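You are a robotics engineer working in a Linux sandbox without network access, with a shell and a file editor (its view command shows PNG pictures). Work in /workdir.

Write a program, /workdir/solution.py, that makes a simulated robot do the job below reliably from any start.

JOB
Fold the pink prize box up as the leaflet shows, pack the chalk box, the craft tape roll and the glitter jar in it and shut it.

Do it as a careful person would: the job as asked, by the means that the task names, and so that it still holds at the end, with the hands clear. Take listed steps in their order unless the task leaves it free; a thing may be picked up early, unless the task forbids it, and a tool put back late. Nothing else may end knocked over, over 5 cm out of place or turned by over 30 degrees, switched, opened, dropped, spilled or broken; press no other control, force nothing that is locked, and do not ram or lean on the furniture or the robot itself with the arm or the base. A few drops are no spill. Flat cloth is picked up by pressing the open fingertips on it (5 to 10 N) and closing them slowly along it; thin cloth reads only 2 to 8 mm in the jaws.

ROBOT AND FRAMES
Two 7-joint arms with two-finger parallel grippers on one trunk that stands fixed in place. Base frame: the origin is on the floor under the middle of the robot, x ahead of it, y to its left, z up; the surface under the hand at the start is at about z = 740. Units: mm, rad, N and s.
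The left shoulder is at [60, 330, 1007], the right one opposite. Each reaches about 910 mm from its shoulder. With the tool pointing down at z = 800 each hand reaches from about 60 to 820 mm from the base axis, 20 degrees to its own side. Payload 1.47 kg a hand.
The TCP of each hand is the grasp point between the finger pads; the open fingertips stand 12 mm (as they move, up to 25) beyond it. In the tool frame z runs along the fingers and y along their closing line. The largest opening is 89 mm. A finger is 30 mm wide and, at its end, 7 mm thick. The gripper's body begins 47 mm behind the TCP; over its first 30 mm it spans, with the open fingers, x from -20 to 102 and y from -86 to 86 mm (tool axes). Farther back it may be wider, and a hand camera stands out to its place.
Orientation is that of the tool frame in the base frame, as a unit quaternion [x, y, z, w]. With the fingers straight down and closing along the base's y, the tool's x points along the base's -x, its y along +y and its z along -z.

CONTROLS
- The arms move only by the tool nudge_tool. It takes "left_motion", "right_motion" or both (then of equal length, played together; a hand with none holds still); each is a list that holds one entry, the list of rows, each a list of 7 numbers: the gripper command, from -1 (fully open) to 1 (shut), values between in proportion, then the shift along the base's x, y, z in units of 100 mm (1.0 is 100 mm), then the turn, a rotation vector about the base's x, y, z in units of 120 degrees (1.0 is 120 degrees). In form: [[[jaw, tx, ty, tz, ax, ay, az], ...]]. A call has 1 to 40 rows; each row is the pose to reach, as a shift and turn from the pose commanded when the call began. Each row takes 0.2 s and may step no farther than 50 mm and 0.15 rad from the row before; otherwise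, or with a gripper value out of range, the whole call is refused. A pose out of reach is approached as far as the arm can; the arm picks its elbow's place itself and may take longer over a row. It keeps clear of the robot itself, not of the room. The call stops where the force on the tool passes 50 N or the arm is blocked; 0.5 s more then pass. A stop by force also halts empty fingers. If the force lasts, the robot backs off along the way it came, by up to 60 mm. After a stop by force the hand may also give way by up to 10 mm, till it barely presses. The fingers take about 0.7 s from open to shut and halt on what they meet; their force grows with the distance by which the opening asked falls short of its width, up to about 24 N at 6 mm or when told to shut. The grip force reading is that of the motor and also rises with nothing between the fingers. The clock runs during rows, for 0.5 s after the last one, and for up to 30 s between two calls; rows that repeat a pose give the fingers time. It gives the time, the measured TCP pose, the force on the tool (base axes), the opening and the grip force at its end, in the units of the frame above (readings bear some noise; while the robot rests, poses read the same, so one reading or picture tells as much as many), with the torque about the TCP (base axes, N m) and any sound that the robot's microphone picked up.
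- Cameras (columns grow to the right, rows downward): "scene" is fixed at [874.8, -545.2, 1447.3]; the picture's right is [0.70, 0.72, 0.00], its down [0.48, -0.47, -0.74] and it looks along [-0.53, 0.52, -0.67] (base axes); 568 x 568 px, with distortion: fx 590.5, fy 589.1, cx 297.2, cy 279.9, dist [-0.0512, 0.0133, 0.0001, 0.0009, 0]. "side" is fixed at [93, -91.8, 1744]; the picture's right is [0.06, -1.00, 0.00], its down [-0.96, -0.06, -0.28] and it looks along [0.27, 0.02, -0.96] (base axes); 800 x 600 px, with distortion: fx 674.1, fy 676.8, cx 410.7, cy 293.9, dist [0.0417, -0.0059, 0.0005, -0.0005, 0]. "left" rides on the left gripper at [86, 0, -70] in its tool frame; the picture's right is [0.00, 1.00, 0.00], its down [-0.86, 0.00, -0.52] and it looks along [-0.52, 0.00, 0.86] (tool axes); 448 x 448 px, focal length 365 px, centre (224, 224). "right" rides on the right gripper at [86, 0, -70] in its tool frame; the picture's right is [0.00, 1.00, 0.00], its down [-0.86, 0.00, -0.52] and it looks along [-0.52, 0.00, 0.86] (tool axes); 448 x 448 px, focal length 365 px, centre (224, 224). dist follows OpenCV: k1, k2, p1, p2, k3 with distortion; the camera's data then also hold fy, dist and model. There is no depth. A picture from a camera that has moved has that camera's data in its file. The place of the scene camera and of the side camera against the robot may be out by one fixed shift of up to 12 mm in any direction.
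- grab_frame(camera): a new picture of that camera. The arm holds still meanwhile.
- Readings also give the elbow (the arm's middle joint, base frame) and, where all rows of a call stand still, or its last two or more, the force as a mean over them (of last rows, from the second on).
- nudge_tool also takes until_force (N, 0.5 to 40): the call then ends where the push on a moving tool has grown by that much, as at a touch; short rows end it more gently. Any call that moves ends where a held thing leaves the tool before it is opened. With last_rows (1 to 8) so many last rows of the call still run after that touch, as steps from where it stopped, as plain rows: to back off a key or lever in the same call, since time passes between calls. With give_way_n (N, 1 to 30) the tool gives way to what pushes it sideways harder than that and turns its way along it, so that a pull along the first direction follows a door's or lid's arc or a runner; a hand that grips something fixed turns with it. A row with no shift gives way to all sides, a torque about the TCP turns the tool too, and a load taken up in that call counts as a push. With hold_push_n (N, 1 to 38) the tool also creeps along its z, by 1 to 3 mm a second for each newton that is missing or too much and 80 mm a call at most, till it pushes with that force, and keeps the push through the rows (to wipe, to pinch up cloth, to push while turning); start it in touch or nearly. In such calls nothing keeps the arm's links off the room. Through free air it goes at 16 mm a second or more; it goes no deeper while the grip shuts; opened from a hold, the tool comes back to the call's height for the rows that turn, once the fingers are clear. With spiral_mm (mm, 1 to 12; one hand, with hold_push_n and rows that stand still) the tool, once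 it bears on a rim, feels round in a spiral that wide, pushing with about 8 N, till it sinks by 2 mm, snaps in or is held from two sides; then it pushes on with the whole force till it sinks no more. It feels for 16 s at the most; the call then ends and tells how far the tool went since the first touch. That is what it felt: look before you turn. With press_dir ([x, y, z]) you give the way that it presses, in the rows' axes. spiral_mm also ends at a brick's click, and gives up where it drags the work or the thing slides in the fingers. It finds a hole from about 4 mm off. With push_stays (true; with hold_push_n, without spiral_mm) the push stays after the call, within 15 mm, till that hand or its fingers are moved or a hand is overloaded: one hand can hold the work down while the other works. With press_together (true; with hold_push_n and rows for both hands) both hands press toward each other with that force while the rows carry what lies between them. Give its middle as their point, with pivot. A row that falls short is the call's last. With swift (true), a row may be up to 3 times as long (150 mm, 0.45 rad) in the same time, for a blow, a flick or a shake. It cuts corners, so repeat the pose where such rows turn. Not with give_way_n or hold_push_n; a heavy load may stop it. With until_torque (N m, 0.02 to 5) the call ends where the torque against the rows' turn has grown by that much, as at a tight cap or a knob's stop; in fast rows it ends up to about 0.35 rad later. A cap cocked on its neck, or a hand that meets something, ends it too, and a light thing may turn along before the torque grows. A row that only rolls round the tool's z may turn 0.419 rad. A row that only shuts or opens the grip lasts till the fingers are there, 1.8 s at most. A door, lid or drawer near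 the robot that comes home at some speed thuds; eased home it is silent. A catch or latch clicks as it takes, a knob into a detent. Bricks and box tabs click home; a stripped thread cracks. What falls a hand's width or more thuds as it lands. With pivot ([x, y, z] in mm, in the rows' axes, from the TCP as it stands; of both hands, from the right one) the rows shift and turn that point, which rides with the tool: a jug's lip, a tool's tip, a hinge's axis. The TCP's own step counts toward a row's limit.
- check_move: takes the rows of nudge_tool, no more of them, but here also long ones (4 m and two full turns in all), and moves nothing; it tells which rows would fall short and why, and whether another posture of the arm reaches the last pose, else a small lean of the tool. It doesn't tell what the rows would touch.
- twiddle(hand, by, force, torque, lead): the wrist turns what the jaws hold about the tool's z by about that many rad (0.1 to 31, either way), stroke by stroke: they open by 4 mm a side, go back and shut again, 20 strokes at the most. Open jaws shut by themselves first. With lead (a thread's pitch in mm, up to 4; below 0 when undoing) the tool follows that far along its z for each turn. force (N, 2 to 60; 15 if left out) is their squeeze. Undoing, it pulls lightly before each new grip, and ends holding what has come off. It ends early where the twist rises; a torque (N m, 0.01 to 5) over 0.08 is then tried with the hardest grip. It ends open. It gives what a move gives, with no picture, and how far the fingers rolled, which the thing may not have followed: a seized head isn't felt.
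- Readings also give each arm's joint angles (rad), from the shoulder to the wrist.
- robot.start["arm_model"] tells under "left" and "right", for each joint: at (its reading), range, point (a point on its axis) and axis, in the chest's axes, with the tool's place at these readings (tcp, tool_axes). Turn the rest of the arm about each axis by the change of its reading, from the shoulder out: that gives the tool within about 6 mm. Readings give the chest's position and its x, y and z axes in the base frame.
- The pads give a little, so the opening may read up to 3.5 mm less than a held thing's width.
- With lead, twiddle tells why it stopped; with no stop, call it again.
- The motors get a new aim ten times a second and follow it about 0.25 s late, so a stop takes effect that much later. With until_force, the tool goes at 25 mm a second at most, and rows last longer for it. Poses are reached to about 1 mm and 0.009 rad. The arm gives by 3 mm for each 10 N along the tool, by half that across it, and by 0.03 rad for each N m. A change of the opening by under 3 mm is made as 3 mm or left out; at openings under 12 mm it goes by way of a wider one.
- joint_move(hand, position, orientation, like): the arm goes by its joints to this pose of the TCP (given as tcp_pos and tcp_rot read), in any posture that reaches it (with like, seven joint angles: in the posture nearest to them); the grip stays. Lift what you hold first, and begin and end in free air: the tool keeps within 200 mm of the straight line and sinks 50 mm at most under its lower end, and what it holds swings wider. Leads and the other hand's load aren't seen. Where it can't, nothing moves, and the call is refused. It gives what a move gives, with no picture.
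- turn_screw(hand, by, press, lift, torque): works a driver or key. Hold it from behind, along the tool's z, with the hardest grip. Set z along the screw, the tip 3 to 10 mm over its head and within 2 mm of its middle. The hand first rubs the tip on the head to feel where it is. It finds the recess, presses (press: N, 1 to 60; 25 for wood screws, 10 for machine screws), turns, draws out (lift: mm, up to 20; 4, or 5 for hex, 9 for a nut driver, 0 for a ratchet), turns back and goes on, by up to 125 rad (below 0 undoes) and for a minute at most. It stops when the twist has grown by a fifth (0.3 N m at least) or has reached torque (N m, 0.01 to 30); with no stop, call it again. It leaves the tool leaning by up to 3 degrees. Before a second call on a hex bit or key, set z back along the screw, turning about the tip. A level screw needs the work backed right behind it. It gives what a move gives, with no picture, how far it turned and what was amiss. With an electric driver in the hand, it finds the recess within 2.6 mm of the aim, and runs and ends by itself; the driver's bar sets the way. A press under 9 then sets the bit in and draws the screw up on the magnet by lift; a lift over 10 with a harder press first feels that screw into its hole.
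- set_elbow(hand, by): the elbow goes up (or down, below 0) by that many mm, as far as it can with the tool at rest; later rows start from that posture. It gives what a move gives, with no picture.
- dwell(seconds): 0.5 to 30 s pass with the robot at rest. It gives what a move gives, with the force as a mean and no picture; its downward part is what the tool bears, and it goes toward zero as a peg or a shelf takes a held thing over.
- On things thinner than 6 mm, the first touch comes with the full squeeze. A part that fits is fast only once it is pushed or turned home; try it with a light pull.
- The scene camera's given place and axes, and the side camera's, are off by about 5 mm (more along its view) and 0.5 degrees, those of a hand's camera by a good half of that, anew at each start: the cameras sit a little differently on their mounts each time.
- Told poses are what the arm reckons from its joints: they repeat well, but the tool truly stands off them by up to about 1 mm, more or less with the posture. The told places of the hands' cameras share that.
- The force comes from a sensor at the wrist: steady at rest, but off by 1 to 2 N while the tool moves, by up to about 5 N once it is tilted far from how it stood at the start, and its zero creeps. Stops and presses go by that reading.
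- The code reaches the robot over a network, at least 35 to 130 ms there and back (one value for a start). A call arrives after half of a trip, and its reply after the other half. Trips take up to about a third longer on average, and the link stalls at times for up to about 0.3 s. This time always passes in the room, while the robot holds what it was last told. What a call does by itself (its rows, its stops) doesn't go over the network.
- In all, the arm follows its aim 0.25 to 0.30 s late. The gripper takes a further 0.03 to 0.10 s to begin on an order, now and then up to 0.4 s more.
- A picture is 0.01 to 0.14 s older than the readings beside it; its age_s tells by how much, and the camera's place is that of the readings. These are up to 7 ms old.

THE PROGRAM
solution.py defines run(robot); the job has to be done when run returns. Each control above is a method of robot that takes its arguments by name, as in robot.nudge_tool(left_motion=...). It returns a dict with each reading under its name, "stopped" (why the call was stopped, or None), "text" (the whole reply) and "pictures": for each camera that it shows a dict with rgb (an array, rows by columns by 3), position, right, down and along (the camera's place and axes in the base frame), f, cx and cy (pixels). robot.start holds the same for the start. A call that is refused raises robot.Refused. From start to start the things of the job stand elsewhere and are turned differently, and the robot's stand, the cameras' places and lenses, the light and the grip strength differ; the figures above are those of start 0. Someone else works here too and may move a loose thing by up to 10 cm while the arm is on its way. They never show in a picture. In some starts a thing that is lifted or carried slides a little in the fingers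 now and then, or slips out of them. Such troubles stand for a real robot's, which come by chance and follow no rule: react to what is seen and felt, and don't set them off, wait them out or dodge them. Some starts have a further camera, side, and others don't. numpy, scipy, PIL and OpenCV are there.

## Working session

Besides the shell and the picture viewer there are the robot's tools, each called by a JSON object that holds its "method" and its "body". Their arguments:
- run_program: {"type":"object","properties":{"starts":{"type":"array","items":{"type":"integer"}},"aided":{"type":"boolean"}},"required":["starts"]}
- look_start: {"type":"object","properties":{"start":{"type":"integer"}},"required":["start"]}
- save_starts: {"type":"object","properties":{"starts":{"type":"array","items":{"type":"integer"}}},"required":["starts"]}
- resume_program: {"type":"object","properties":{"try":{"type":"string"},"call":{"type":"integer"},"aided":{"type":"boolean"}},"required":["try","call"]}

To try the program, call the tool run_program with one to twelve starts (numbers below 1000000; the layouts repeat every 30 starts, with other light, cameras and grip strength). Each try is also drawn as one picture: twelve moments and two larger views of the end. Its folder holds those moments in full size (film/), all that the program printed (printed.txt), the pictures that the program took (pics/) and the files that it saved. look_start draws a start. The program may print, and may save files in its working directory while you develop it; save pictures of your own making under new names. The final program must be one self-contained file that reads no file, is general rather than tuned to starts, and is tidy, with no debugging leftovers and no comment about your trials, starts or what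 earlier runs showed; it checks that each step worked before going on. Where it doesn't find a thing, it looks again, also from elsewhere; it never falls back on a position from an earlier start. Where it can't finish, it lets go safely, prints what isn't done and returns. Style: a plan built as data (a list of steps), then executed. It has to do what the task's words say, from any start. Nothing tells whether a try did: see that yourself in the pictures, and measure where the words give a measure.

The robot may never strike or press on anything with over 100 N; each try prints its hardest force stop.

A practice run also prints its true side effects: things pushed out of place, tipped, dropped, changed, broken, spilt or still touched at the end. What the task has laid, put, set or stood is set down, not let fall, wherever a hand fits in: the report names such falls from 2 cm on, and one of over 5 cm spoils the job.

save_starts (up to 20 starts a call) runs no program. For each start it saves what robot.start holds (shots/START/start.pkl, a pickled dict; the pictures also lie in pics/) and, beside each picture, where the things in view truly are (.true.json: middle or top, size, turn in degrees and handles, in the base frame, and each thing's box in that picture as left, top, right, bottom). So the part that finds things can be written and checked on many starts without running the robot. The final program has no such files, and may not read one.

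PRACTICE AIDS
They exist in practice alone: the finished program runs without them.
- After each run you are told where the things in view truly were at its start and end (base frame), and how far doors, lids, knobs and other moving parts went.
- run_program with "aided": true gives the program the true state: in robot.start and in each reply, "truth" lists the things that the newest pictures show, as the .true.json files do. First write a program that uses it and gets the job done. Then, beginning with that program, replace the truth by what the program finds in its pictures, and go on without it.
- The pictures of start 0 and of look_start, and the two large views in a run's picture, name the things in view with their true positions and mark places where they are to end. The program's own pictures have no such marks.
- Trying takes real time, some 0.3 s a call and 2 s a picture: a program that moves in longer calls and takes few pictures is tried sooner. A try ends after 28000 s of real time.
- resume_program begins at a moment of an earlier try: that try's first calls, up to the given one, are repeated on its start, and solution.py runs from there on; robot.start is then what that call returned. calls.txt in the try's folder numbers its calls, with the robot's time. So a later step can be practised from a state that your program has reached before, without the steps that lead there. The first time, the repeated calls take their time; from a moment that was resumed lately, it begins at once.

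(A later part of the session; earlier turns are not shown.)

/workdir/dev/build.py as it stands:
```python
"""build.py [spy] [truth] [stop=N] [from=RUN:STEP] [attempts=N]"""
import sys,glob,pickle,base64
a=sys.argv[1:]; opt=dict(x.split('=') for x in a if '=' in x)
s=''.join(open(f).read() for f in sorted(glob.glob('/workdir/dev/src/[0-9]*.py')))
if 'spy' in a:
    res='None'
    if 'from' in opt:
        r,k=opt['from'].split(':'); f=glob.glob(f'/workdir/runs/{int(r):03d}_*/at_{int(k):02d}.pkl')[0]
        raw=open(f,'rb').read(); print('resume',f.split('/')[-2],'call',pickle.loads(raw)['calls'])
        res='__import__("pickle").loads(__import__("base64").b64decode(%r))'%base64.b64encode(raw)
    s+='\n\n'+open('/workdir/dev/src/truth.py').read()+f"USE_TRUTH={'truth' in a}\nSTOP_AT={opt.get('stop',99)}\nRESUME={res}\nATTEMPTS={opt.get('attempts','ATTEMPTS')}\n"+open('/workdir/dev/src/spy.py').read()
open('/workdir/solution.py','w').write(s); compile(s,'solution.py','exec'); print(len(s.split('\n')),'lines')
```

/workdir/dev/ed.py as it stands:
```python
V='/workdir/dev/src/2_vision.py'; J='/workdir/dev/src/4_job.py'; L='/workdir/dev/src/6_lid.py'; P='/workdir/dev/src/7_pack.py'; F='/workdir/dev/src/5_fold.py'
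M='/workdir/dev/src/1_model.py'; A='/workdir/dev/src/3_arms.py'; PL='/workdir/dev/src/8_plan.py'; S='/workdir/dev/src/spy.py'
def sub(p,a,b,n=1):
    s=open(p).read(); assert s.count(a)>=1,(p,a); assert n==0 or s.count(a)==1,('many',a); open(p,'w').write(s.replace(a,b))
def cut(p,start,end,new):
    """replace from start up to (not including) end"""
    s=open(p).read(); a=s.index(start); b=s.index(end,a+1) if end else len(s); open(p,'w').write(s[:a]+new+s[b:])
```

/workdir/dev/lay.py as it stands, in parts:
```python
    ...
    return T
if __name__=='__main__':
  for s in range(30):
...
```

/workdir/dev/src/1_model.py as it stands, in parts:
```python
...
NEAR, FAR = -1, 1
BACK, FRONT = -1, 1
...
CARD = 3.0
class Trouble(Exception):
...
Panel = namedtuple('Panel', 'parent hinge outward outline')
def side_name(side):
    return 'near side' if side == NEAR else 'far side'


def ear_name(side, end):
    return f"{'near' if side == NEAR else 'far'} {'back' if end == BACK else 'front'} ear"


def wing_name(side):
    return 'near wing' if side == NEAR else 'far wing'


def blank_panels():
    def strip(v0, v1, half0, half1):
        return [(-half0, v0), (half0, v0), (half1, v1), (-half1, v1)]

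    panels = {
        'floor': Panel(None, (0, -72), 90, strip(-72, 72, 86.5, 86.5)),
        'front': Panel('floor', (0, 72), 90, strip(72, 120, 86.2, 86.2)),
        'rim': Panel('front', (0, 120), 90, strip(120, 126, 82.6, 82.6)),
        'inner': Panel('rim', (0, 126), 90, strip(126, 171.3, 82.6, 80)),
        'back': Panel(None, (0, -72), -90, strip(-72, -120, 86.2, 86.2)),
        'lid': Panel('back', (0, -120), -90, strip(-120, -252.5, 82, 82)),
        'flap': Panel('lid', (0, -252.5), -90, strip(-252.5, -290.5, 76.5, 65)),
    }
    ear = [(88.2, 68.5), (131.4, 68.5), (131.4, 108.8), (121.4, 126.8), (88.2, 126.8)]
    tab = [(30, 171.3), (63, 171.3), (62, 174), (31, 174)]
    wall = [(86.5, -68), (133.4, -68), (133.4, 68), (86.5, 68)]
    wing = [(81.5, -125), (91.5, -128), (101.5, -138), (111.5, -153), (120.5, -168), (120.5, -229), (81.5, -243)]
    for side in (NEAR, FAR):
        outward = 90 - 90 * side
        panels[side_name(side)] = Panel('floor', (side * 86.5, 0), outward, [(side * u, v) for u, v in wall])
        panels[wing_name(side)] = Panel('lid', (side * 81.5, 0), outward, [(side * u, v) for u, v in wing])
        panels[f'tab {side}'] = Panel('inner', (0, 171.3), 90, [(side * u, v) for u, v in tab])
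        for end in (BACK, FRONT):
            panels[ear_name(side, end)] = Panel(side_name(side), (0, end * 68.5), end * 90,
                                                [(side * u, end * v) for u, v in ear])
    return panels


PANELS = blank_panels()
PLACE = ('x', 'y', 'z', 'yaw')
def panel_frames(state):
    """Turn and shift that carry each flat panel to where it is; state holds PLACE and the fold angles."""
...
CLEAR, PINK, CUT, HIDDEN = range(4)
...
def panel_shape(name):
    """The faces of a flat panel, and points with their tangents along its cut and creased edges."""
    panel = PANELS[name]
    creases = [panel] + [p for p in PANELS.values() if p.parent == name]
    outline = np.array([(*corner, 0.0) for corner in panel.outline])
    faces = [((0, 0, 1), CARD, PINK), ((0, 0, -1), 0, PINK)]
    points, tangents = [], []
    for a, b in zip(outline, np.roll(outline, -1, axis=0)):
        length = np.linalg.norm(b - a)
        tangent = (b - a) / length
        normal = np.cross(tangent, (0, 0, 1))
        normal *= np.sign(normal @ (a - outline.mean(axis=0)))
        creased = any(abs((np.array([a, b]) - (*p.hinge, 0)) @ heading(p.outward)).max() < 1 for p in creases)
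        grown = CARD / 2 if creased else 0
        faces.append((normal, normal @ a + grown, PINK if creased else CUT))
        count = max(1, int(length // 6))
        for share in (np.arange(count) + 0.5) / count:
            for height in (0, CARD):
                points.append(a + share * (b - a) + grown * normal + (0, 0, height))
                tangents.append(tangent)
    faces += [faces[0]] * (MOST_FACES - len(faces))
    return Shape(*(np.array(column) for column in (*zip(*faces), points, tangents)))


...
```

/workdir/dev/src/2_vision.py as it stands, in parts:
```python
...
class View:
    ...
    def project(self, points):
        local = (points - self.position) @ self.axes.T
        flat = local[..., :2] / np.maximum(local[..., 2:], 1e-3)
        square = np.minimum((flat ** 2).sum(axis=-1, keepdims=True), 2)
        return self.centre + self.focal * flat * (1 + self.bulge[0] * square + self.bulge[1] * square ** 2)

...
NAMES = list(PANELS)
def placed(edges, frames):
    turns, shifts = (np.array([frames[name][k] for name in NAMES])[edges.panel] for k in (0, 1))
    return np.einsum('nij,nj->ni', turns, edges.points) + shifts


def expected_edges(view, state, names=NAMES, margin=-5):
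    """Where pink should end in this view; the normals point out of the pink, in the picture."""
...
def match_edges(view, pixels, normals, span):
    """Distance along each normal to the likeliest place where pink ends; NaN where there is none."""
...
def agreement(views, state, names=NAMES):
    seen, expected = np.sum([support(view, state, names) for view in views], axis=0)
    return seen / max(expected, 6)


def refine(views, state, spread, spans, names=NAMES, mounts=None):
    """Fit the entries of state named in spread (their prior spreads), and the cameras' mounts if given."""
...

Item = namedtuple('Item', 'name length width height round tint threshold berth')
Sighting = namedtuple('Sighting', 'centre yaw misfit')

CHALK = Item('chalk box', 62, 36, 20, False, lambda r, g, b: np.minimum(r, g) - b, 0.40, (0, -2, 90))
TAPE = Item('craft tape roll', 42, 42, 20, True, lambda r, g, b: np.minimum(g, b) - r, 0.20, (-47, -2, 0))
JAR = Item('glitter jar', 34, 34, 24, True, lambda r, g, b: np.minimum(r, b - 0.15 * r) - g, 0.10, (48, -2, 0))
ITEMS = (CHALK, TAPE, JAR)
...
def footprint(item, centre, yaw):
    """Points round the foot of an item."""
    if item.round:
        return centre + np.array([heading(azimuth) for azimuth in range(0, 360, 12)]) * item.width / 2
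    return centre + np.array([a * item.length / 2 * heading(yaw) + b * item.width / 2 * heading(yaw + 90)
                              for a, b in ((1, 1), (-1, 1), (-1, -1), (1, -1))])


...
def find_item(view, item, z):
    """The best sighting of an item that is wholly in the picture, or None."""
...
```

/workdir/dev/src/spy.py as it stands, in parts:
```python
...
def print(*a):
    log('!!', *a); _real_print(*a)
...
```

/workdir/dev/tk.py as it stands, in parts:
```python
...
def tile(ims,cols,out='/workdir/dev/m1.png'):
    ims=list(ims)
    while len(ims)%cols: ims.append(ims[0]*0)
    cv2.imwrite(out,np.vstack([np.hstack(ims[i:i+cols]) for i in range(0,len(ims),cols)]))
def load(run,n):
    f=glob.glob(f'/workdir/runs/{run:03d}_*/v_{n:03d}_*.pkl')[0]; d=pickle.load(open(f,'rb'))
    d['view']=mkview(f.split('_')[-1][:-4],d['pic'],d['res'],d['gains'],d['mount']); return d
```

```bash
cd /workdir/dev && cat > a.py <<'E'
from tk import *
ims=[]
for run,n,item in ((34,322,CHALK),(34,324,CHALK),(34,332,CHALK),(33,212,CHALK),(31,27,CHALK),(31,24,JAR),(33,212,JAR),(33,212,TAPE)):
    d=load(run,n); v=d['view']; t=d['items'][item.name]
    share = item.tint(*v.colour.transpose(2, 0, 1)) / (v.colour.max(axis=2) + 20)
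    mask = (cv2.GaussianBlur(share, (0, 0), 0.8) > item.threshold).astype(np.uint8)
    k=3; im=cv2.resize(np.ascontiguousarray(v.rgb[:,:,::-1]),None,fx=k,fy=k,interpolation=cv2.INTER_CUBIC)
    for c in cv2.findContours(cv2.resize(mask,None,fx=k,fy=k,interpolation=0), cv2.RETR_EXTERNAL, cv2.CHAIN_APPROX_NONE)[0]: cv2.drawContours(im,[c],0,(0,255,0))
    foot=footprint(item,np.array([*t['centre'][:2],748.]),t['yaw'])
    for z in (0,item.height): cv2.polylines(im,[(v.project(foot+(0,0,z))*k).astype(np.int32)],True,(0,0,255))
    c=(v.project(np.array(t['centre'],float))*k).astype(int); im=cv2.copyMakeBorder(im,300,300,300,300,0)
    ims.append(im[c[1]+80:c[1]+520,c[0]+130:c[0]+470]); print(t.get('size'),t['yaw'],find_item(v,item,748.))
tile(ims,4)
E
python3 a.py
```

```text
[62.0, 36.0, 20.0] 138.0 Sighting(centre=array([563.89753853, 197.02631518, 748.        ]), yaw=np.float64(-43.666186460480304), misfit=np.float64(2.7490299552634747))
[62.0, 36.0, 20.0] 138.0 Sighting(centre=array([564.62389243, 197.62825734, 748.        ]), yaw=np.float64(-43.0614682197984), misfit=np.float64(3.3328699466976643))
[62.0, 36.0, 20.0] 138.0 None
[62.0, 36.0, 20.0] 138.0 Sighting(centre=array([562.69720428, 197.95865011, 748.        ]), yaw=np.float64(-47.19295556991116), misfit=np.float64(4.972002056868777))
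[62.0, 36.0, 20.0] 138.0 Sighting(centre=array([559.64858039, 196.18188575, 748.        ]), yaw=np.float64(-47.44050257271465), misfit=np.float64(4.205622338018038))
[34.0, 34.0, 24.0] -173.0 Sighting(centre=array([353.47938583,  36.91378537, 748.        ]), yaw=np.float64(40.48523712158203), misfit=np.float64(3.0390774895018264))
[34.0, 34.0, 24.0] -173.0 None
[42.0, 42.0, 20.0] 156.0 Sighting(centre=array([614.43373126,  74.3761115 , 748.        ]), yaw=np.float64(78.2000961303711), misfit=np.float64(0.5447277521369236))Traceback (most recent call last):
  File "/workdir/dev/a.py", line 13, in <module>
    tile(ims,4)
    ~~~~^^^^^^^
  File "/workdir/dev/tk.py", line 17, in tile
    cv2.imwrite(out,np.vstack([np.hstack(ims[i:i+cols]) for i in range(0,len(ims),cols)]))
                    ~~~~~~~~~^^^^^^^^^^^^^^^^^^^^^^^^^^^^^^^^^^^^^^^^^^^^^^^^^^^^^^^^^^^^
    return _nx.concatenate(arrs, 0, dtype=dtype, casting=casting)
           ~~~~~~~~~~~~~~~^^^^^^^^^^^^^^^^^^^^^^^^^^^^^^^^^^^^^^^
ValueError: all the input array dimensions except for the concatenation axis must match exactly, but along dimension 1, the array at index 0 has size 1360 and the array at index 1 has size 1356
```

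View /workdir/dev/m1.png

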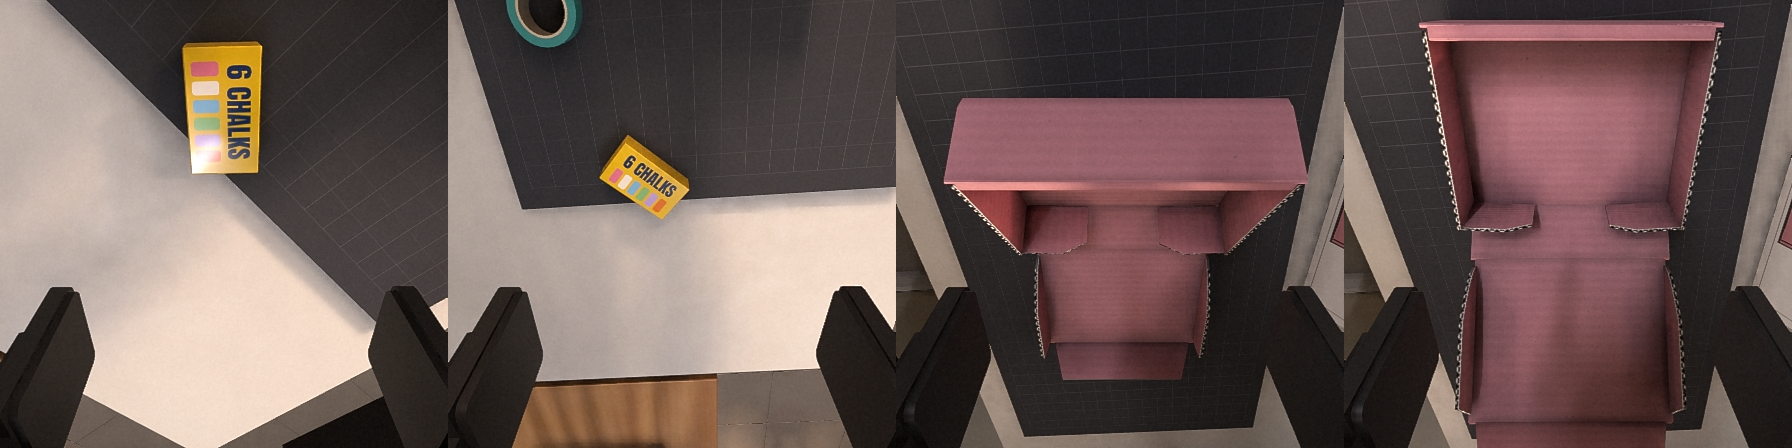

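```bash
cd /workdir/dev && sed -i 's/ims.append(im\[c\[1\]+80:c\[1\]+520,c\[0\]+130:c\[0\]+470\]); print.*/ims.append(cv2.resize(im[c[1]+80:c[1]+520,c[0]+130:c[0]+470],(340,440)))/' a.py && python3 a.py
```

```text
(no output)
```

View /workdir/dev/m1.png

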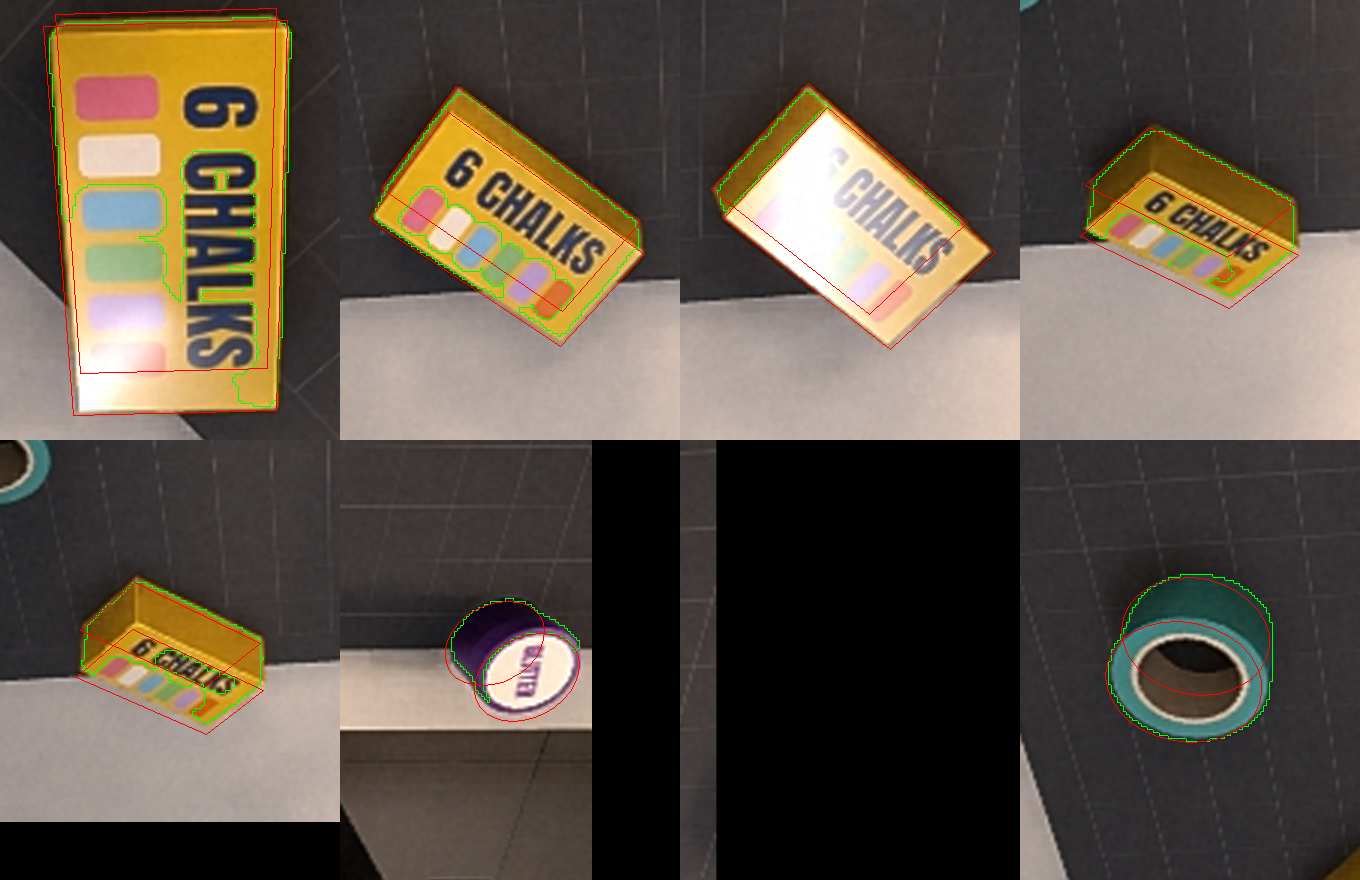

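```bash
cd /workdir/dev && python3 - <<'E'
from ed import *
sub(V,"'name length width height round tint threshold berth'","'name length width height round tint faint strong berth'")
sub(V,"- b, 0.40, (0","- b, 0.19, 0.45, (0")
sub(V,"- r, 0.20, (-47","- r, 0.18, 0.25, (-47")
sub(V,"- g, 0.10, (48","- g, 0.06, 0.15, (48")
sub(V,'''    mask = (cv2.GaussianBlur(share, (0, 0), 0.8) > item.threshold).astype(np.uint8)
    mask = cv2.morphologyEx(mask, cv2.MORPH_CLOSE, np.ones((5, 5), np.uint8))
''','''    mask = cv2.morphologyEx((share > item.faint).astype(np.uint8), cv2.MORPH_OPEN, np.ones((1, 1), np.uint8))
    count, patches = cv2.connectedComponents(cv2.morphologyEx(mask, cv2.MORPH_CLOSE, np.ones((3, 3), np.uint8)))
    vivid = np.bincount(patches[share > item.strong], minlength=count) > 25
    mask = (vivid[patches] & (patches > 0)).astype(np.uint8)
''')
sub(V,'''    mask = cv2.morphologyEx((share > item.faint).astype(np.uint8), cv2.MORPH_OPEN, np.ones((1, 1), np.uint8))
    count, patches = cv2.connectedComponents(cv2.morphologyEx(mask, cv2.MORPH_CLOSE, np.ones((3, 3), np.uint8)))
''','''    mask = cv2.morphologyEx((share > item.faint).astype(np.uint8), cv2.MORPH_CLOSE, np.ones((3, 3), np.uint8))
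    count, patches = cv2.connectedComponents(mask)
''')
E
python3 it.py
```

```text
chalk box 40 med [2.4 0.4 0.8] p90 [5.  1.  1.2]
    [6.2 0.7 0.4] shot27
    [6.  0.5 1. ] shot9
    [6.  0.9 1.7] shot19
    [6.  0.9 1.7] shot19
    [2.8 0.5 1.5] 033v_212_left
    [2.8 0.3 1.3] shot12
craft tape roll 35 med [2.1 0.  1. ] p90 [5.5 0.  1.8]
    [7.2 0.  1.6] shot23
    [6.8 0.  1.2] shot7
    [6.1 0.  1.1] shot14
    [5.6 0.  2.5] shot21
    [2.4 0.  2.2] shot28
    [4.1 0.  2.1] shot26
glitter jar 33 med [2.7 0.  1.1] p90 [5.4 0.  2.3]
    [8.7 0.  0.7] shot23
    [5.7 0.  0.9] shot14
    [5.4 0.  0.5] shot18
    [0.5 0.  4.4] 031v_009_left
    [0.5 0.  3.7] 031v_030_left
    [2.5 0.  3. ] shot11
```

```bash
cd /workdir && python3 dev/build.py spy truth from=33:14 attempts=2
```

```text
resume 033_start1 call 306
1501 lines
```

{"method": "resume_program", "body": {"try": "033_start1", "call": 306, "aided": true}}

```text
start 1: the program ran to its end; ended at 791 s after 93 calls; force stops 0; side effects: none; picture: runs/035_start1/film.png
truly, at the start (base frame, mm): pink prize box middle [523.0, -214.0, 749.0], turned 176.0 degrees; chalk box middle [562.0, 198.0, 758.0], turned 138.0 degrees; pink prize box inside top [523.0, -216.0, 751.0], turned 176.0 degrees; craft tape roll middle [613.0, 76.0, 758.0], turned 156.0 degrees; glitter jar middle [350.0, 37.0, 760.0], turned -173.0 degrees; pink prize box right side middle [413.0, -207.0, 749.0], turned to 0.0 degrees (shut 90.0, open 0.0); pink prize box right back ear middle [407.0, -302.0, 749.0], turned to 0.0 degrees (shut 90.0, open 0.0); pink prize box inner wall middle [533.0, -64.0, 749.0], turned to 0.0 degrees (shut 90.0, open 0.0); pink prize box right front ear middle [419.0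, -110.0, 749.0], turned to -0.0 degrees (shut 90.0, open 0.0); pink prize box wall top middle [531.0, -91.0, 749.0], turned to -0.0 degrees (shut 90.0, open 0.0); pink prize box back wall middle [517.0, -310.0, 749.0], turned to -0.0 degrees (shut 90.0, open 0.0); project board middle [510.0, -155.0, 744.0], turned -90.0 degrees; pink prize box front wall middle [530.0, -119.0, 749.0], turned to -0.0 degrees (shut 90.0, open 0.0); pink prize box right lid wing middle [411.0, -396.0, 749.0], turned to 0.0 degrees (shut 90.0, open 0.0); pink prize box lid middle [511.0, -400.0, 749.0], turned to 0.0 degrees (shut 90.0, open 0.0); pink prize box left side middle [634.0, -221.0, 749.0], turned to 0.0 degrees (shut 90.0, open 0.0)
truly, at the end (base frame, mm): pink prize box middle [522.0, -89.0, 749.0], turned 176.0 degrees; pink prize box inside top [522.0, -90.0, 751.0], turned 176.0 degrees; glitter jar middle [571.0, -96.0, 763.0], turned -175.0 degrees; pink prize box wall top middle [527.0, -20.0, 798.0], turned to 86.9 degrees (shut 90.0, open 0.0); pink prize box front wall middle [527.0, -17.0, 774.0], turned to 89.4 degrees (shut 90.0, open 0.0); pink prize box inner wall middle [527.0, -24.0, 774.0], turned to 92.3 degrees (shut 90.0, open 0.0); pink prize box left front ear middle [584.0, -24.0, 774.0], turned to 89.6 degrees (shut 90.0, open 0.0); pink prize box lid flap middle [526.0, -29.0, 771.0], turned to 84.3 degrees (shut 90.0, open 0.0); pink prize box lid middle [522.0, -96.0, 794.0], turned to 95.3 degrees (shut 90.0, open 0.0); pink prize box right side middle [436.0, -83.0, 774.0], turned to 89.7 degrees (shut 90.0, open 0.0); pink prize box left side middle [609.0, -94.0, 774.0], turned to 89.7 degrees (shut 90.0, open 0.0); pink prize box right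 lid wing middle [440.0, -88.0, 776.0], turned to 90.3 degrees (shut 90.0, open 0.0); pink prize box left lid wing middle [603.0, -99.0, 776.0], turned to 91.4 degrees (shut 90.0, open 0.0); pink prize box back wall middle [517.0, -161.0, 774.0], turned to 87.5 degrees (shut 90.0, open 0.0); pink prize box right back ear middle [458.0, -153.0, 774.0], turned to 89.4 degrees (shut 90.0, open 0.0); pink prize box left back ear middle [577.0, -161.0, 774.0], turned to 89.5 degrees (shut 90.0, open 0.0)
truly, parts that move: pink prize box right side turns from 90 (shut) to 0 (open) degrees: 0 at the start, 0 to 89.8 on the way, 89.7 at the end; pink prize box right back ear turns from 90 (shut) to 0 (open) degrees: 0 at the start, 0 to 90 on the way, 89.4 at the end; pink prize box inner wall turns from 90 (shut) to 0 (open) degrees: 0 at the start, 0 to 92.3 on the way, 92.3 at the end; pink prize box right front ear turns from 90 (shut) to 0 (open) degrees: -0 at the start, -0 to -0 on the way, -0 at the end; pink prize box wall top turns from 90 (shut) to 0 (open) degrees: -0 at the start, -0 to 86.9 on the way, 86.9 at the end; pink prize box back wall turns from 90 (shut) to 0 (open) degrees: -0 at the start, -0 to 90.5 on the way, 87.5 at the end; pink prize box front wall turns from 90 (shut) to 0 (open) degrees: -0 at the start, -0 to 90.5 on the way, 89.4 at the end; pink prize box right lid wing turns from 90 (shut) to 0 (open) degrees: 0 at the start, 0 to 90.3 on the way, 90.3 at the end
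The box is packed and shut.
```

```bash
cd /workdir && sed -n '15,$p' runs/035_start1/log.txt | cut -c1-170
```

```text
#318 pack:1254 park:683 r(0.3,-354.4,189.8) F(0,0,1) w50 | 
#319 _spy_look:1459 look:638 l(-0.2,-0.5,210.4) F(0,0,-0) w89 | 
   look#320 err(-0.2,-0.3,-0.1) a0.94
#321 seek:1236 look_at_i:1221 l(-5.8,309.9,120.1) F(0,0,0) w89 | 
#323 pack:1265 l(22.0,289.0,34.5) F(1,-0,0) w52 | 
#324 pack:1266 touch:567 l(21.9,288.0,2.6) F(0,0,-0) w52 | 
#325 pack:1269 l(22.1,288.7,3.1) F(0,-0,-0) w36 g18 | ch=565,195,760,t1
#326 pack:1281 l(22.3,288.1,33.1) F(0,-0,-0) w36 g18 | ch=565,195,790,t1
#327 pack:1281 l(-0.8,125.3,34.3) F(-0,-0,-0) w36 g18 | ch=530,34,791,t1
#328 pack:1281 l(0.1,125.7,65.9) F(-0,-0,-0) w36 g18 | ch=530,34,823,t1
#329 pack:1281 l(0.1,24.7,66.8) F(0,0,-0) w36 g18 | ch=523,-67,824,t1
#330 pack:1281 l(0.5,-2.9,34.6) F(-0,-0,-0) w36 g18 | ch=522,-94,792,t1
#331 let_go:673 touch:567 l(0.2,-2.1,4.2) F(0,0,1) w36 g19 | ch=522,-94,761,t1
#332 let_go:674 set_width:563 l(0.2,-2.1,5.5) F(-0,0,0) w48 | ch=522,-94,761,t0
#333 let_go:678 rise:560 l(0.6,-1.7,90.8) F(-0,0,-0) w48 | 
#334 pack:1287 look_at_i:1221 l(-0.8,33.6,119.6) F(-0,-0,0) w89 | 
   -> miss -8.0
== 16 pack the craft tape roll try 0 call 335 t=667
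#336 pack:1254 park:683 r(0.6,-354.8,189.7) F(0,0,1) w50 | 
#337 _spy_look:1459 look:638 l(0.5,0.1,210.8) F(0,-0,1) w89 | 
   look#338 err(-0.1,0.2,-0.2) a0.87
#339 seek:1236 look_at_i:1221 l(44.7,169.0,119.6) F(-0,-0,0) w89 | 
#341 pack:1265 l(82.5,170.7,35.7) F(-0,-1,0) w58 | 
#342 pack:1266 touch:567 l(80.8,170.5,2.3) F(-0,0,0) w58 | 
#343 pack:1269 l(80.9,170.8,3.2) F(0,0,-0) w40 g6 | cr=617,74,761,t0
#344 pack:1281 l(81.1,169.6,34.6) F(-0,0,0) w40 g6 | cr=617,73,792,t0
#345 pack:1281 l(-47.6,125.8,33.4) F(-0,-0,-0) w40 g7 | cr=485,38,791,t0
#346 pack:1281 l(-47.2,124.6,65.7) F(-0,-0,-0) w40 g6 | cr=486,37,824,t0
#347 pack:1281 l(-47.5,24.6,66.6) F(0,-0,0) w40 g6 | cr=479,-63,824,t0
#348 pack:1281 l(-47.2,-1.9,35.1) F(0,0,0) w40 g7 | cr=477,-89,793,t0
#349 let_go:673 touch:567 l(-46.8,-2.5,3.9) F(0,0,-0) w40 g6 | cr=477,-90,762,t0
#350 let_go:674 set_width:563 l(-46.8,-2.4,5.7) F(0,-0,-0) w54 | cr=477,-90,761,t0
#351 let_go:678 rise:560 l(-47.2,-2.3,89.7) F(0,0,0) w54 | 
#352 pack:1287 look_at_i:1221 l(-82.9,-1.1,119.7) F(0,-0,-0) w89 | 
   -> miss -7.6
== 17 pack the glitter jar try 0 call 353 t=695
#354 pack:1254 park:683 r(0.3,-354.9,189.5) F(0,0,1) w50 | 
#355 _spy_look:1459 look:638 l(0.2,-0.3,211.3) F(-0,-0,0) w89 | 
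   look#356 err(-0.7,0.2,0.1) a0.84
#357 seek:1236 look_at_i:1221 l(-212.8,112.9,119.5) F(-0,-0,0) w89 | 
#359 pack:1265 l(-176.4,113.1,34.6) F(0,-0,0) w50 | 
#360 pack:1266 touch:567 l(-177.7,113.0,3.0) F(-1,-0,0) w50 | 
#361 pack:1269 l(-177.8,112.9,3.7) F(0,-0,0) w33 g18 | gl=353,34,761,t0
#362 pack:1281 l(-177.1,113.2,33.2) F(0,-0,-0) w33 g17 | gl=354,35,791,t0
#363 pack:1281 l(48.7,124.6,34.9) F(-0,-0,0) w33 g18 | gl=580,31,793,t0
#364 pack:1281 l(47.5,125.3,65.8) F(0,0,-0) w33 g18 | gl=579,31,824,t0
#365 pack:1281 l(48.2,25.4,66.1) F(-0,0,0) w33 g17 el1174 | gl=573,-68,828,t0
#366 pack:1281 l(48.1,-2.7,35.2) F(-0,-0,0) w33 g18 el1148 | gl=571,-96,797,t0
#367 let_go:673 touch:567 l(48.0,-2.3,3.1) F(-0,-0,-0) w33 g18 el1135 | gl=571,-96,765,t0
#368 let_go:674 set_width:563 l(48.0,-2.2,4.3) F(-0,0,0) w46 el1135 | gl=570,-97,763,t0
#369 let_go:678 rise:560 l(47.2,-2.1,89.2) F(-0,-0,-0) w46 el1166 | 
#370 pack:1287 look_at_i:1221 l(12.6,-1.6,119.8) F(-0,0,0) w88 | 
   -> miss -6.7
== 18 shut the lid try 0 call 371 t=723
#372 _spy_look:1459 look:638 l(0.1,0.5,209.7) F(0,0,0) w88 | 
   look#373 err(-0.4,-0.8,-0.0) a0.94 B=42/41
#374 shut_lid:1158 l(1.0,76.4,62.5) F(-0,-0,0) w40 | 
#375 bear_on:649 touch:567 l(-0.4,75.7,48.9) F(-0,1,0) w40 | 
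#376 bear_on:653 push:571 l(0.2,74.5,48.5) F(-4,2,14) w41 g3 | F=90
#377 shut_lid:1162 r(-0.0,-221.0,67.3) F(-0,-0,0) w0 g21 el1127 | F=91
#378 shut_lid:1163 r(-0.9,-76.6,165.0) F(1,-1,1) w0 g20 el1175 | B=86 lid=5 gl=571,-97,763,t0
#379 shut_lid:1164 r(-1.5,-36.9,79.4) F(0,-1,4) w0 g22 el1176 | B=91 bF=90 bN=90 lid=49 F=90
#380 shut_lid:1166 rise:560 l(-1.5,75.8,53.3) F(-1,0,0) w40 | F=89 stopped in row 1 (left hand): the held thing left 
#381 shut_lid:1166 rise:560 l(0.3,74.7,62.8) F(-0,-0,0) w40 | 
#382 shut_lid:1167 l(0.0,129.4,129.6) F(-0,0,0) w48 | lid=48 ~=522,-89,-4.0 ch=522,-93,761,t0 cr=477,-89,761,t0 gl=571,-96,763,t0
#383 shut_lid:1168 r(-1.3,-33.2,74.5) F(-1,-2,3) w0 g20 el1176 | lid=57
#384 shut_lid:1169 l(0.4,50.0,126.3) F(-0,0,1) w48 | lid=58 flap=62
#385 shut_lid:1170 l(-0.1,35.3,109.4) F(-1,2,1) w49 | B=87 bF=89 bN=89 lid=63 flap=98
#386 shut_lid:1172 l(-0.2,42.0,64.2) F(-1,3,0) w40 r(-1.0,-27.5,61.9) F(-1,-3,7) w0 g20 el1171 | B=88 lid=80 flap=97
#387 shut_lid:1176 l(-0.2,100.9,134.8) F(-0,-0,0) w39 | lid=81 flap=94
#388 shut_lid:1177 r(-1.0,-26.3,53.7) F(-0,-1,5) w0 g21 el1168 | bF=90 lid=93 flap=87 ~=522,-88,-4.0
#389 shut_lid:1181 push:571 r(-1.0,-25.7,51.8) F(-2,-2,14) w0 g20 el1168 | B=89 bF=91 bN=90 SF=90 lid=94 flap=86 ~=522,-89,-4.0 cr=478,-89,761,t0
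#390 shut_lid:1182 dwell:582 | ~=522,-88,-4.0
#391 shut_lid:1183 rise:560 r(-2.0,-26.5,126.2) F(-0,-0,1) w0 g20 | B=88 bF=90 bN=89 lid=95 flap=84 ~=522,-89,-4.0
#392 shut_lid:1184 park:683 r(1.3,-354.4,190.2) F(0,0,0) w50 | 
#393 shut_lid:1185 dwell:582 | 
#394 _spy_look:1459 look:638 l(20.0,0.0,189.9) F(-1,0,0) w89 | 
   look#395 err(-1.6,-2.2,-0.0) a0.78 B=92/88 bF=87/90 lid=68/95
   -> miss -8.8
#396 stand_cle:690 rise:560 l(19.8,-1.6,189.9) F(-1,0,0) w89 | 
#397 stand_cle:690 rise:560 r(0.5,-356.9,190.2) F(0,-0,1) w50 | 
#398 stand_cle:692 park:683 l(-0.6,265.1,189.4) F(-1,-0,0) w50 | 
#399 stand_cle:692 park:683 r(-0.1,-355.3,190.2) F(0,-0,1) w50 | 
!! The box is packed and shut.
END  399 calls 13 pics
```

View /workdir/runs/035_start1/film.png

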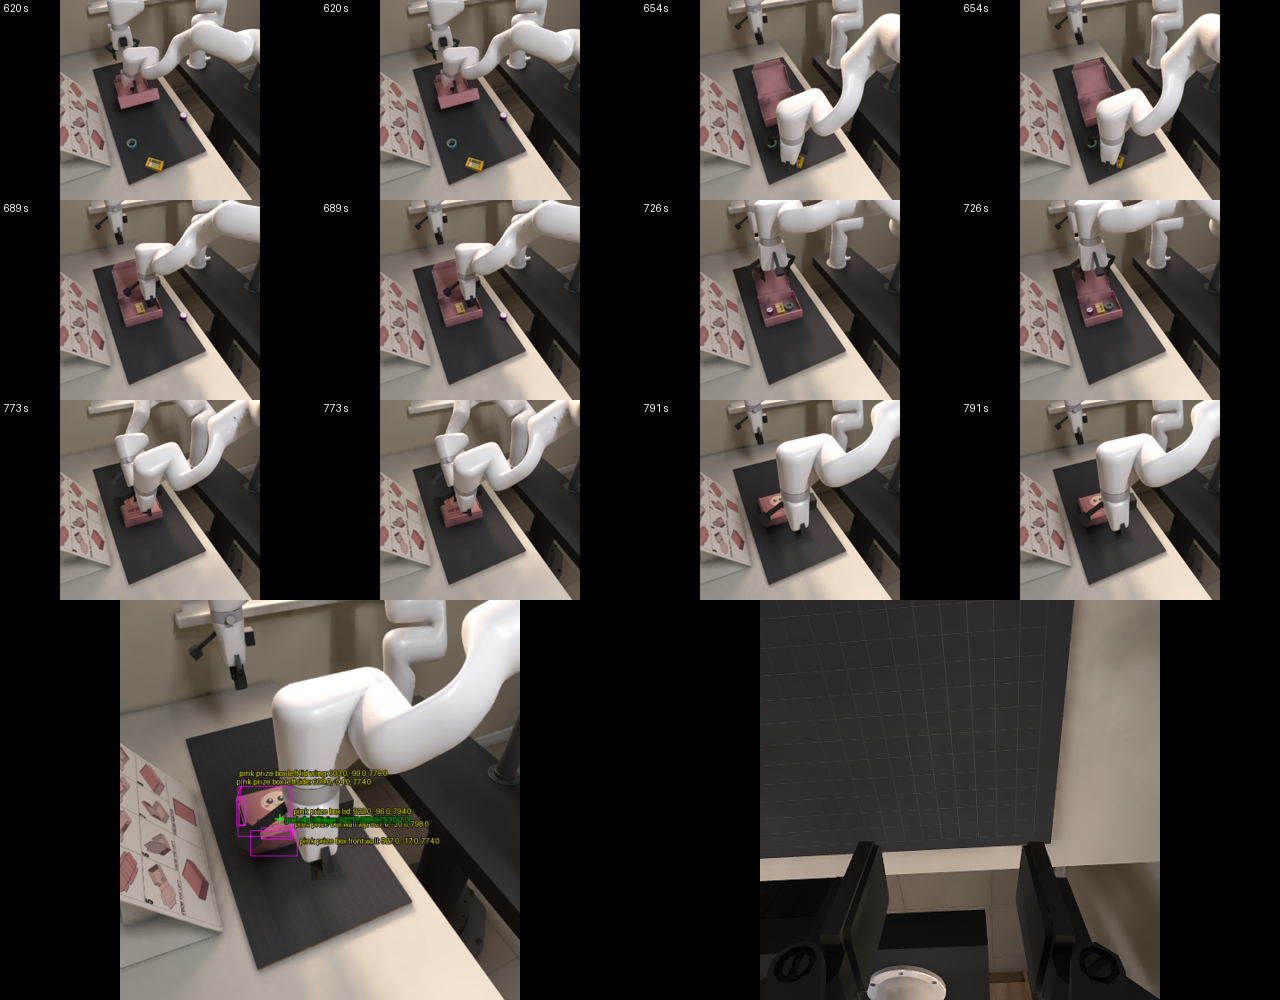

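```bash
cd /workdir
cd dev && cat > res.py <<'E'
from tk import *
import collections
def cal(run,ns):
    ds=[load(run,n) for n in ns]; views=[d['view'] for d in ds]
    st={**ds[-1]['state']}; mounts={h:np.zeros(6) for h in('left','right')}
    st=refine(views,st,{'x':20,'y':20,'yaw':5},(16,10,6,4,3,3),mounts=mounts)
    return views,st,mounts,ds[-1]['true']
def report(views,st):
    R=collections.defaultdict(list); fr=panel_frames(st)
    for v in views:
        e=expected_edges(v,st); w=placed(e,fr); p=v.project(w); m=match_edges(v,p,e.normals,7)
        for k in range(len(m)):
            name=NAMES[e.panel[k]]; o=np.array(PANELS[name].outline,float); q=e.points[k,:2]
            best=None
            for j,(a,b) in enumerate(zip(o,np.roll(o,-1,0))):
                t=(b-a)/np.linalg.norm(b-a); n=np.array([t[1],-t[0]]); n*=np.sign(n@(a-o.mean(0)))
                d=abs((q-a)@n)
                if best is None or d<best[0]: best=(d,j,n)
            g=(v.project(w[k]+fr[name][0]@np.r_[best[2],0])-p[k])@e.normals[k]
            if abs(g)>0.5: R[(name,best[1])].append(m[k]/g)
    for (name,j),r in sorted(R.items()):
        r=np.array(r); o=PANELS[name].outline; ok=r[np.isfinite(r)]
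        if len(r)>4: print(f'{name:15s} {o[j]}-{o[(j+1)%len(o)]} n={len(r)} found={len(ok)/len(r):.2f} med={np.median(ok) if len(ok) else np.nan:.2f} sd={ok.std() if len(ok) else 0:.2f}')
if __name__=='__main__':
    views,st,mounts,T=cal(31,(27,28,30,31,33,34,36,37,41))
    print([round(st[k]-T[k],2) for k in('x','y','yaw')],{h:m.round(2) for h,m in mounts.items()},[round(agreement([v],st),2) for v in views])
    report(views,st)
E
python3 res.py
```

```text
[np.float64(-0.41), np.float64(0.32), np.float64(0.01)] {'left': array([-2.28,  0.62,  4.46,  0.17, -0.23,  0.03]), 'right': array([ 2.49, -1.81,  1.84,  0.23,  0.07, -0.1 ])} [np.float64(0.72), np.float64(0.79), np.float64(0.87), np.float64(0.87), np.float64(0.62), np.float64(0.74), np.float64(0.83), np.float64(0.88), np.float64(0.89)]
back            (86.2, -72)-(86.2, -120) n=41 found=1.00 med=-0.23 sd=0.22
back            (-86.2, -120)-(-86.2, -72) n=18 found=1.00 med=-0.85 sd=0.23
far back ear    (131.4, -68.5)-(131.4, -108.8) n=6 found=1.00 med=-0.23 sd=0.25
far back ear    (131.4, -108.8)-(121.4, -126.8) n=7 found=1.00 med=-1.75 sd=0.43
far back ear    (121.4, -126.8)-(88.2, -126.8) n=11 found=1.00 med=-3.15 sd=0.54
far back ear    (88.2, -126.8)-(88.2, -68.5) n=21 found=0.95 med=-0.83 sd=0.27
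far front ear   (131.4, 68.5)-(131.4, 108.8) n=20 found=1.00 med=0.14 sd=0.21
far front ear   (121.4, 126.8)-(88.2, 126.8) n=10 found=1.00 med=0.41 sd=0.37
far front ear   (88.2, 126.8)-(88.2, 68.5) n=23 found=0.78 med=-1.02 sd=0.22
far side        (133.4, -68)-(133.4, 68) n=41 found=1.00 med=-0.11 sd=0.13
far wing        (81.5, -125)-(91.5, -128) n=6 found=1.00 med=-0.18 sd=0.93
far wing        (91.5, -128)-(101.5, -138) n=7 found=1.00 med=0.41 sd=0.89
far wing        (101.5, -138)-(111.5, -153) n=12 found=1.00 med=1.32 sd=0.65
far wing        (111.5, -153)-(120.5, -168) n=8 found=1.00 med=0.89 sd=0.72
far wing        (120.5, -168)-(120.5, -229) n=29 found=1.00 med=0.20 sd=0.12
far wing        (120.5, -229)-(81.5, -243) n=9 found=1.00 med=1.28 sd=0.36
flap            (76.5, -252.5)-(65, -290.5) n=29 found=1.00 med=0.09 sd=0.18
flap            (65, -290.5)-(-65, -290.5) n=56 found=1.00 med=0.07 sd=0.36
flap            (-65, -290.5)-(-76.5, -252.5) n=13 found=1.00 med=0.04 sd=0.38
front           (86.2, 72)-(86.2, 120) n=22 found=0.59 med=0.64 sd=0.26
front           (86.2, 120)-(-86.2, 120) n=7 found=0.86 med=-1.37 sd=2.81
front           (-86.2, 120)-(-86.2, 72) n=30 found=0.37 med=0.55 sd=0.22
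inner           (82.6, 126)-(80, 171.3) n=47 found=1.00 med=0.07 sd=0.35
inner           (80, 171.3)-(-80, 171.3) n=48 found=1.00 med=-1.51 sd=0.39
inner           (-80, 171.3)-(-82.6, 126) n=33 found=1.00 med=0.14 sd=0.46
lid             (82, -120)-(82, -252.5) n=19 found=0.74 med=-0.90 sd=0.79
lid             (82, -252.5)-(-82, -252.5) n=6 found=1.00 med=-2.15 sd=0.37
lid             (-82, -252.5)-(-82, -120) n=13 found=1.00 med=-1.34 sd=0.83
near back ear   (-131.4, -68.5)-(-131.4, -108.8) n=14 found=1.00 med=-0.27 sd=0.76
near back ear   (-131.4, -108.8)-(-121.4, -126.8) n=12 found=1.00 med=-2.32 sd=0.39
near back ear   (-121.4, -126.8)-(-88.2, -126.8) n=17 found=1.00 med=-3.45 sd=0.21
near back ear   (-88.2, -126.8)-(-88.2, -68.5) n=23 found=1.00 med=-0.38 sd=0.30
near front ear  (-131.4, 68.5)-(-131.4, 108.8) n=24 found=1.00 med=0.14 sd=0.51
near front ear  (-131.4, 108.8)-(-121.4, 126.8) n=9 found=1.00 med=-0.03 sd=0.62
near front ear  (-121.4, 126.8)-(-88.2, 126.8) n=25 found=1.00 med=0.52 sd=0.33
near front ear  (-88.2, 126.8)-(-88.2, 68.5) n=32 found=0.47 med=-0.65 sd=0.36
near side       (-133.4, -68)-(-133.4, 68) n=57 found=1.00 med=-0.01 sd=0.39
near wing       (-81.5, -125)-(-91.5, -128) n=7 found=1.00 med=-0.02 sd=0.36
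near wing       (-91.5, -128)-(-101.5, -138) n=10 found=1.00 med=0.13 sd=0.58
near wing       (-101.5, -138)-(-111.5, -153) n=15 found=1.00 med=0.96 sd=0.52
near wing       (-111.5, -153)-(-120.5, -168) n=10 found=1.00 med=0.48 sd=0.64
near wing       (-120.5, -168)-(-120.5, -229) n=47 found=1.00 med=0.44 sd=0.52
near wing       (-120.5, -229)-(-81.5, -243) n=19 found=1.00 med=0.84 sd=0.53
rim             (82.6, 120)-(82.6, 126) n=6 found=1.00 med=0.23 sd=0.28
tab -1          (-62, 174)-(-31, 174) n=15 found=1.00 med=0.15 sd=0.27
tab 1           (62, 174)-(31, 174) n=15 found=1.00 med=0.15 sd=0.27
```

```bash
cd /workdir/dev && python3 - <<'E'
from ed import *
cut(M,"    panels = {\n        'floor'","    return panels",'''    panels = {
        'floor': Panel(None, (0, -72), 90, strip(-72, 72, 86.5, 86.5)),
        'front': Panel('floor', (0, 72), 90, strip(72, 120, 86.8, 86.8)),
        'rim': Panel('front', (0, 120), 90, strip(120, 126, 82.7, 82.7)),
        'inner': Panel('rim', (0, 126), 90, strip(126, 169.8, 82.7, 80.2)),
        'back': Panel(None, (0, -72), -90, strip(-72, -120, 85.7, 85.7)),
        'lid': Panel('back', (0, -120), -90, strip(-120, -252.5, 81.5, 81.5)),
        'flap': Panel('lid', (0, -252.5), -90, strip(-252.5, -290.5, 76.6, 65.1)),
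    }
    wall = [(86.5, -68), (133.4, -68), (133.4, 68), (86.5, 68)]
    wing = [(81.5, -125), (91.5, -128), (102, -137.6), (112.3, -152.3), (120.8, -167.7), (120.8, -230), (81.5, -244)]
    tab = [(30, 169.8), (63, 169.8), (62, 174.1), (31, 174.1)]
    slot = [(29, 64), (65, 64), (65, 68), (29, 68)]
    for side in (NEAR, FAR):
        def mirrored(outline, end=FRONT):
            return [(side * u, end * v) for u, v in outline]

        panels[side_name(side)] = Panel('floor', (side * 86.5, 0), 90 - 90 * side, mirrored(wall))
        panels[wing_name(side)] = Panel('lid', (side * 81.5, 0), 90 - 90 * side, mirrored(wing))
        panels[f'tab {side}'] = Panel('inner', (0, 169.8), 90, mirrored(tab))
        panels[f'slot {side}'] = Panel('floor', (0, 0), 90, mirrored(slot))
        for end, tip in ((BACK, 123.5), (FRONT, 127.2)):
            ear = [(88.9, 68.5), (131.4, 68.5), (131.4, tip - 18), (121.4, tip), (88.9, tip)]
            panels[ear_name(side, end)] = Panel(side_name(side), (0, end * 68.5), end * 90, mirrored(ear, end))
''')
sub(M,"    faces = [((0, 0, 1), CARD, PINK), ((0, 0, -1), 0, PINK)]\n","    hole = name.startswith('slot')\n    faces = [((0, 0, 1), CARD + 0.01 * hole, CUT if hole else PINK), ((0, 0, -1), -0.01 * hole, PINK)]\n")
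sub(M,"            for height in (0, CARD):","            for height in (0, CARD)[hole:]:")
E
sed -i 's/    d\[.view.\]=mkview/    for k in PANELS:\n        d["state"].setdefault(k,0.0); d["true"] and d["true"].setdefault(k,0.0)\n    d["view"]=mkview/' tk.py
python3 res.py | awk 'NR==1 || /slot|lid|front  |back  |ear/' | cut -c1-330
```

```text
[np.float64(-0.42), np.float64(0.18), np.float64(0.02)] {'left': array([-3.15,  0.11,  4.42,  0.27, -0.36, -0.05]), 'right': array([ 3.27, -1.14,  1.68,  0.15,  0.14,  0.07])} [np.float64(0.73), np.float64(0.97), np.float64(0.91), np.float64(0.96), np.float64(0.81), np.float64(0.91), np.float64(0.89), np.float64(0.97), np.float6
back            (85.7, -72)-(85.7, -120) n=49 found=1.00 med=-0.02 sd=0.21
back            (-85.7, -120)-(-85.7, -72) n=37 found=1.00 med=-0.13 sd=0.33
far back ear    (131.4, -68.5)-(131.4, -105.5) n=5 found=1.00 med=-0.00 sd=0.13
far back ear    (131.4, -105.5)-(121.4, -123.5) n=8 found=1.00 med=-0.55 sd=0.28
far back ear    (121.4, -123.5)-(88.9, -123.5) n=18 found=1.00 med=-0.23 sd=0.58
far back ear    (88.9, -123.5)-(88.9, -68.5) n=27 found=1.00 med=-0.11 sd=0.24
far front ear   (131.4, 68.5)-(131.4, 109.2) n=20 found=1.00 med=-0.02 sd=0.20
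far front ear   (121.4, 127.2)-(88.9, 127.2) n=10 found=1.00 med=0.10 sd=0.30
far front ear   (88.9, 127.2)-(88.9, 68.5) n=23 found=0.78 med=-0.18 sd=0.23
front           (86.8, 72)-(86.8, 120) n=22 found=0.73 med=-0.17 sd=0.20
front           (86.8, 120)-(-86.8, 120) n=7 found=1.00 med=-1.28 sd=0.44
front           (-86.8, 120)-(-86.8, 72) n=30 found=0.37 med=0.01 sd=0.56
lid             (81.5, -120)-(81.5, -252.5) n=17 found=0.82 med=-0.63 sd=0.78
lid             (81.5, -252.5)-(-81.5, -252.5) n=6 found=1.00 med=-2.05 sd=0.27
lid             (-81.5, -252.5)-(-81.5, -120) n=13 found=1.00 med=-0.82 sd=1.44
near back ear   (-131.4, -68.5)-(-131.4, -105.5) n=14 found=1.00 med=0.31 sd=0.41
near back ear   (-131.4, -105.5)-(-121.4, -123.5) n=12 found=1.00 med=-0.38 sd=0.41
near back ear   (-121.4, -123.5)-(-88.9, -123.5) n=25 found=1.00 med=-0.01 sd=0.40
near back ear   (-88.9, -123.5)-(-88.9, -68.5) n=41 found=1.00 med=-0.06 sd=0.32
near front ear  (-131.4, 68.5)-(-131.4, 109.2) n=24 found=1.00 med=0.08 sd=0.50
near front ear  (-131.4, 109.2)-(-121.4, 127.2) n=9 found=1.00 med=-0.09 sd=0.60
near front ear  (-121.4, 127.2)-(-88.9, 127.2) n=25 found=1.00 med=0.46 sd=0.32
near front ear  (-88.9, 127.2)-(-88.9, 68.5) n=32 found=0.44 med=-0.08 sd=0.39
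near side       (-133.4, -68)-(-133.4, 68) n=58 found=1.00 med=0.02 sd=0.41
near wing       (-81.5, -125)-(-91.5, -128) n=7 found=1.00 med=-0.13 sd=0.37
near wing       (-91.5, -128)-(-102, -137.6) n=10 found=1.00 med=0.16 sd=0.55
near wing       (-102, -137.6)-(-112.3, -152.3) n=10 found=1.00 med=0.29 sd=0.42
near wing       (-112.3, -152.3)-(-120.8, -167.7) n=9 found=1.00 med=0.02 sd=0.46
near wing       (-120.8, -167.7)-(-120.8, -230) n=46 found=1.00 med=0.29 sd=0.40
near wing       (-120.8, -230)-(-81.5, -244) n=18 found=1.00 med=0.23 sd=0.48
slot -1         (-29, 64)-(-65, 64) n=30 found=1.00 med=1.30 sd=0.47
slot -1         (-65, 64)-(-65, 68) n=6 found=0.67 med=-0.33 sd=0.50
slot -1         (-65, 68)-(-29, 68) n=30 found=1.00 med=-1.22 sd=0.41
slot -1         (-29, 68)-(-29, 64) n=6 found=0.83 med=-0.21 sd=0.31
slot 1          (29, 64)-(65, 64) n=30 found=1.00 med=1.32 sd=0.49
slot 1          (65, 64)-(65, 68) n=6 found=0.83 med=0.09 sd=0.30
slot 1          (65, 68)-(29, 68) n=30 found=1.00 med=-1.11 sd=0.47
slot 1          (29, 68)-(29, 64) n=6 found=0.83 med=-0.13 sd=0.16
```

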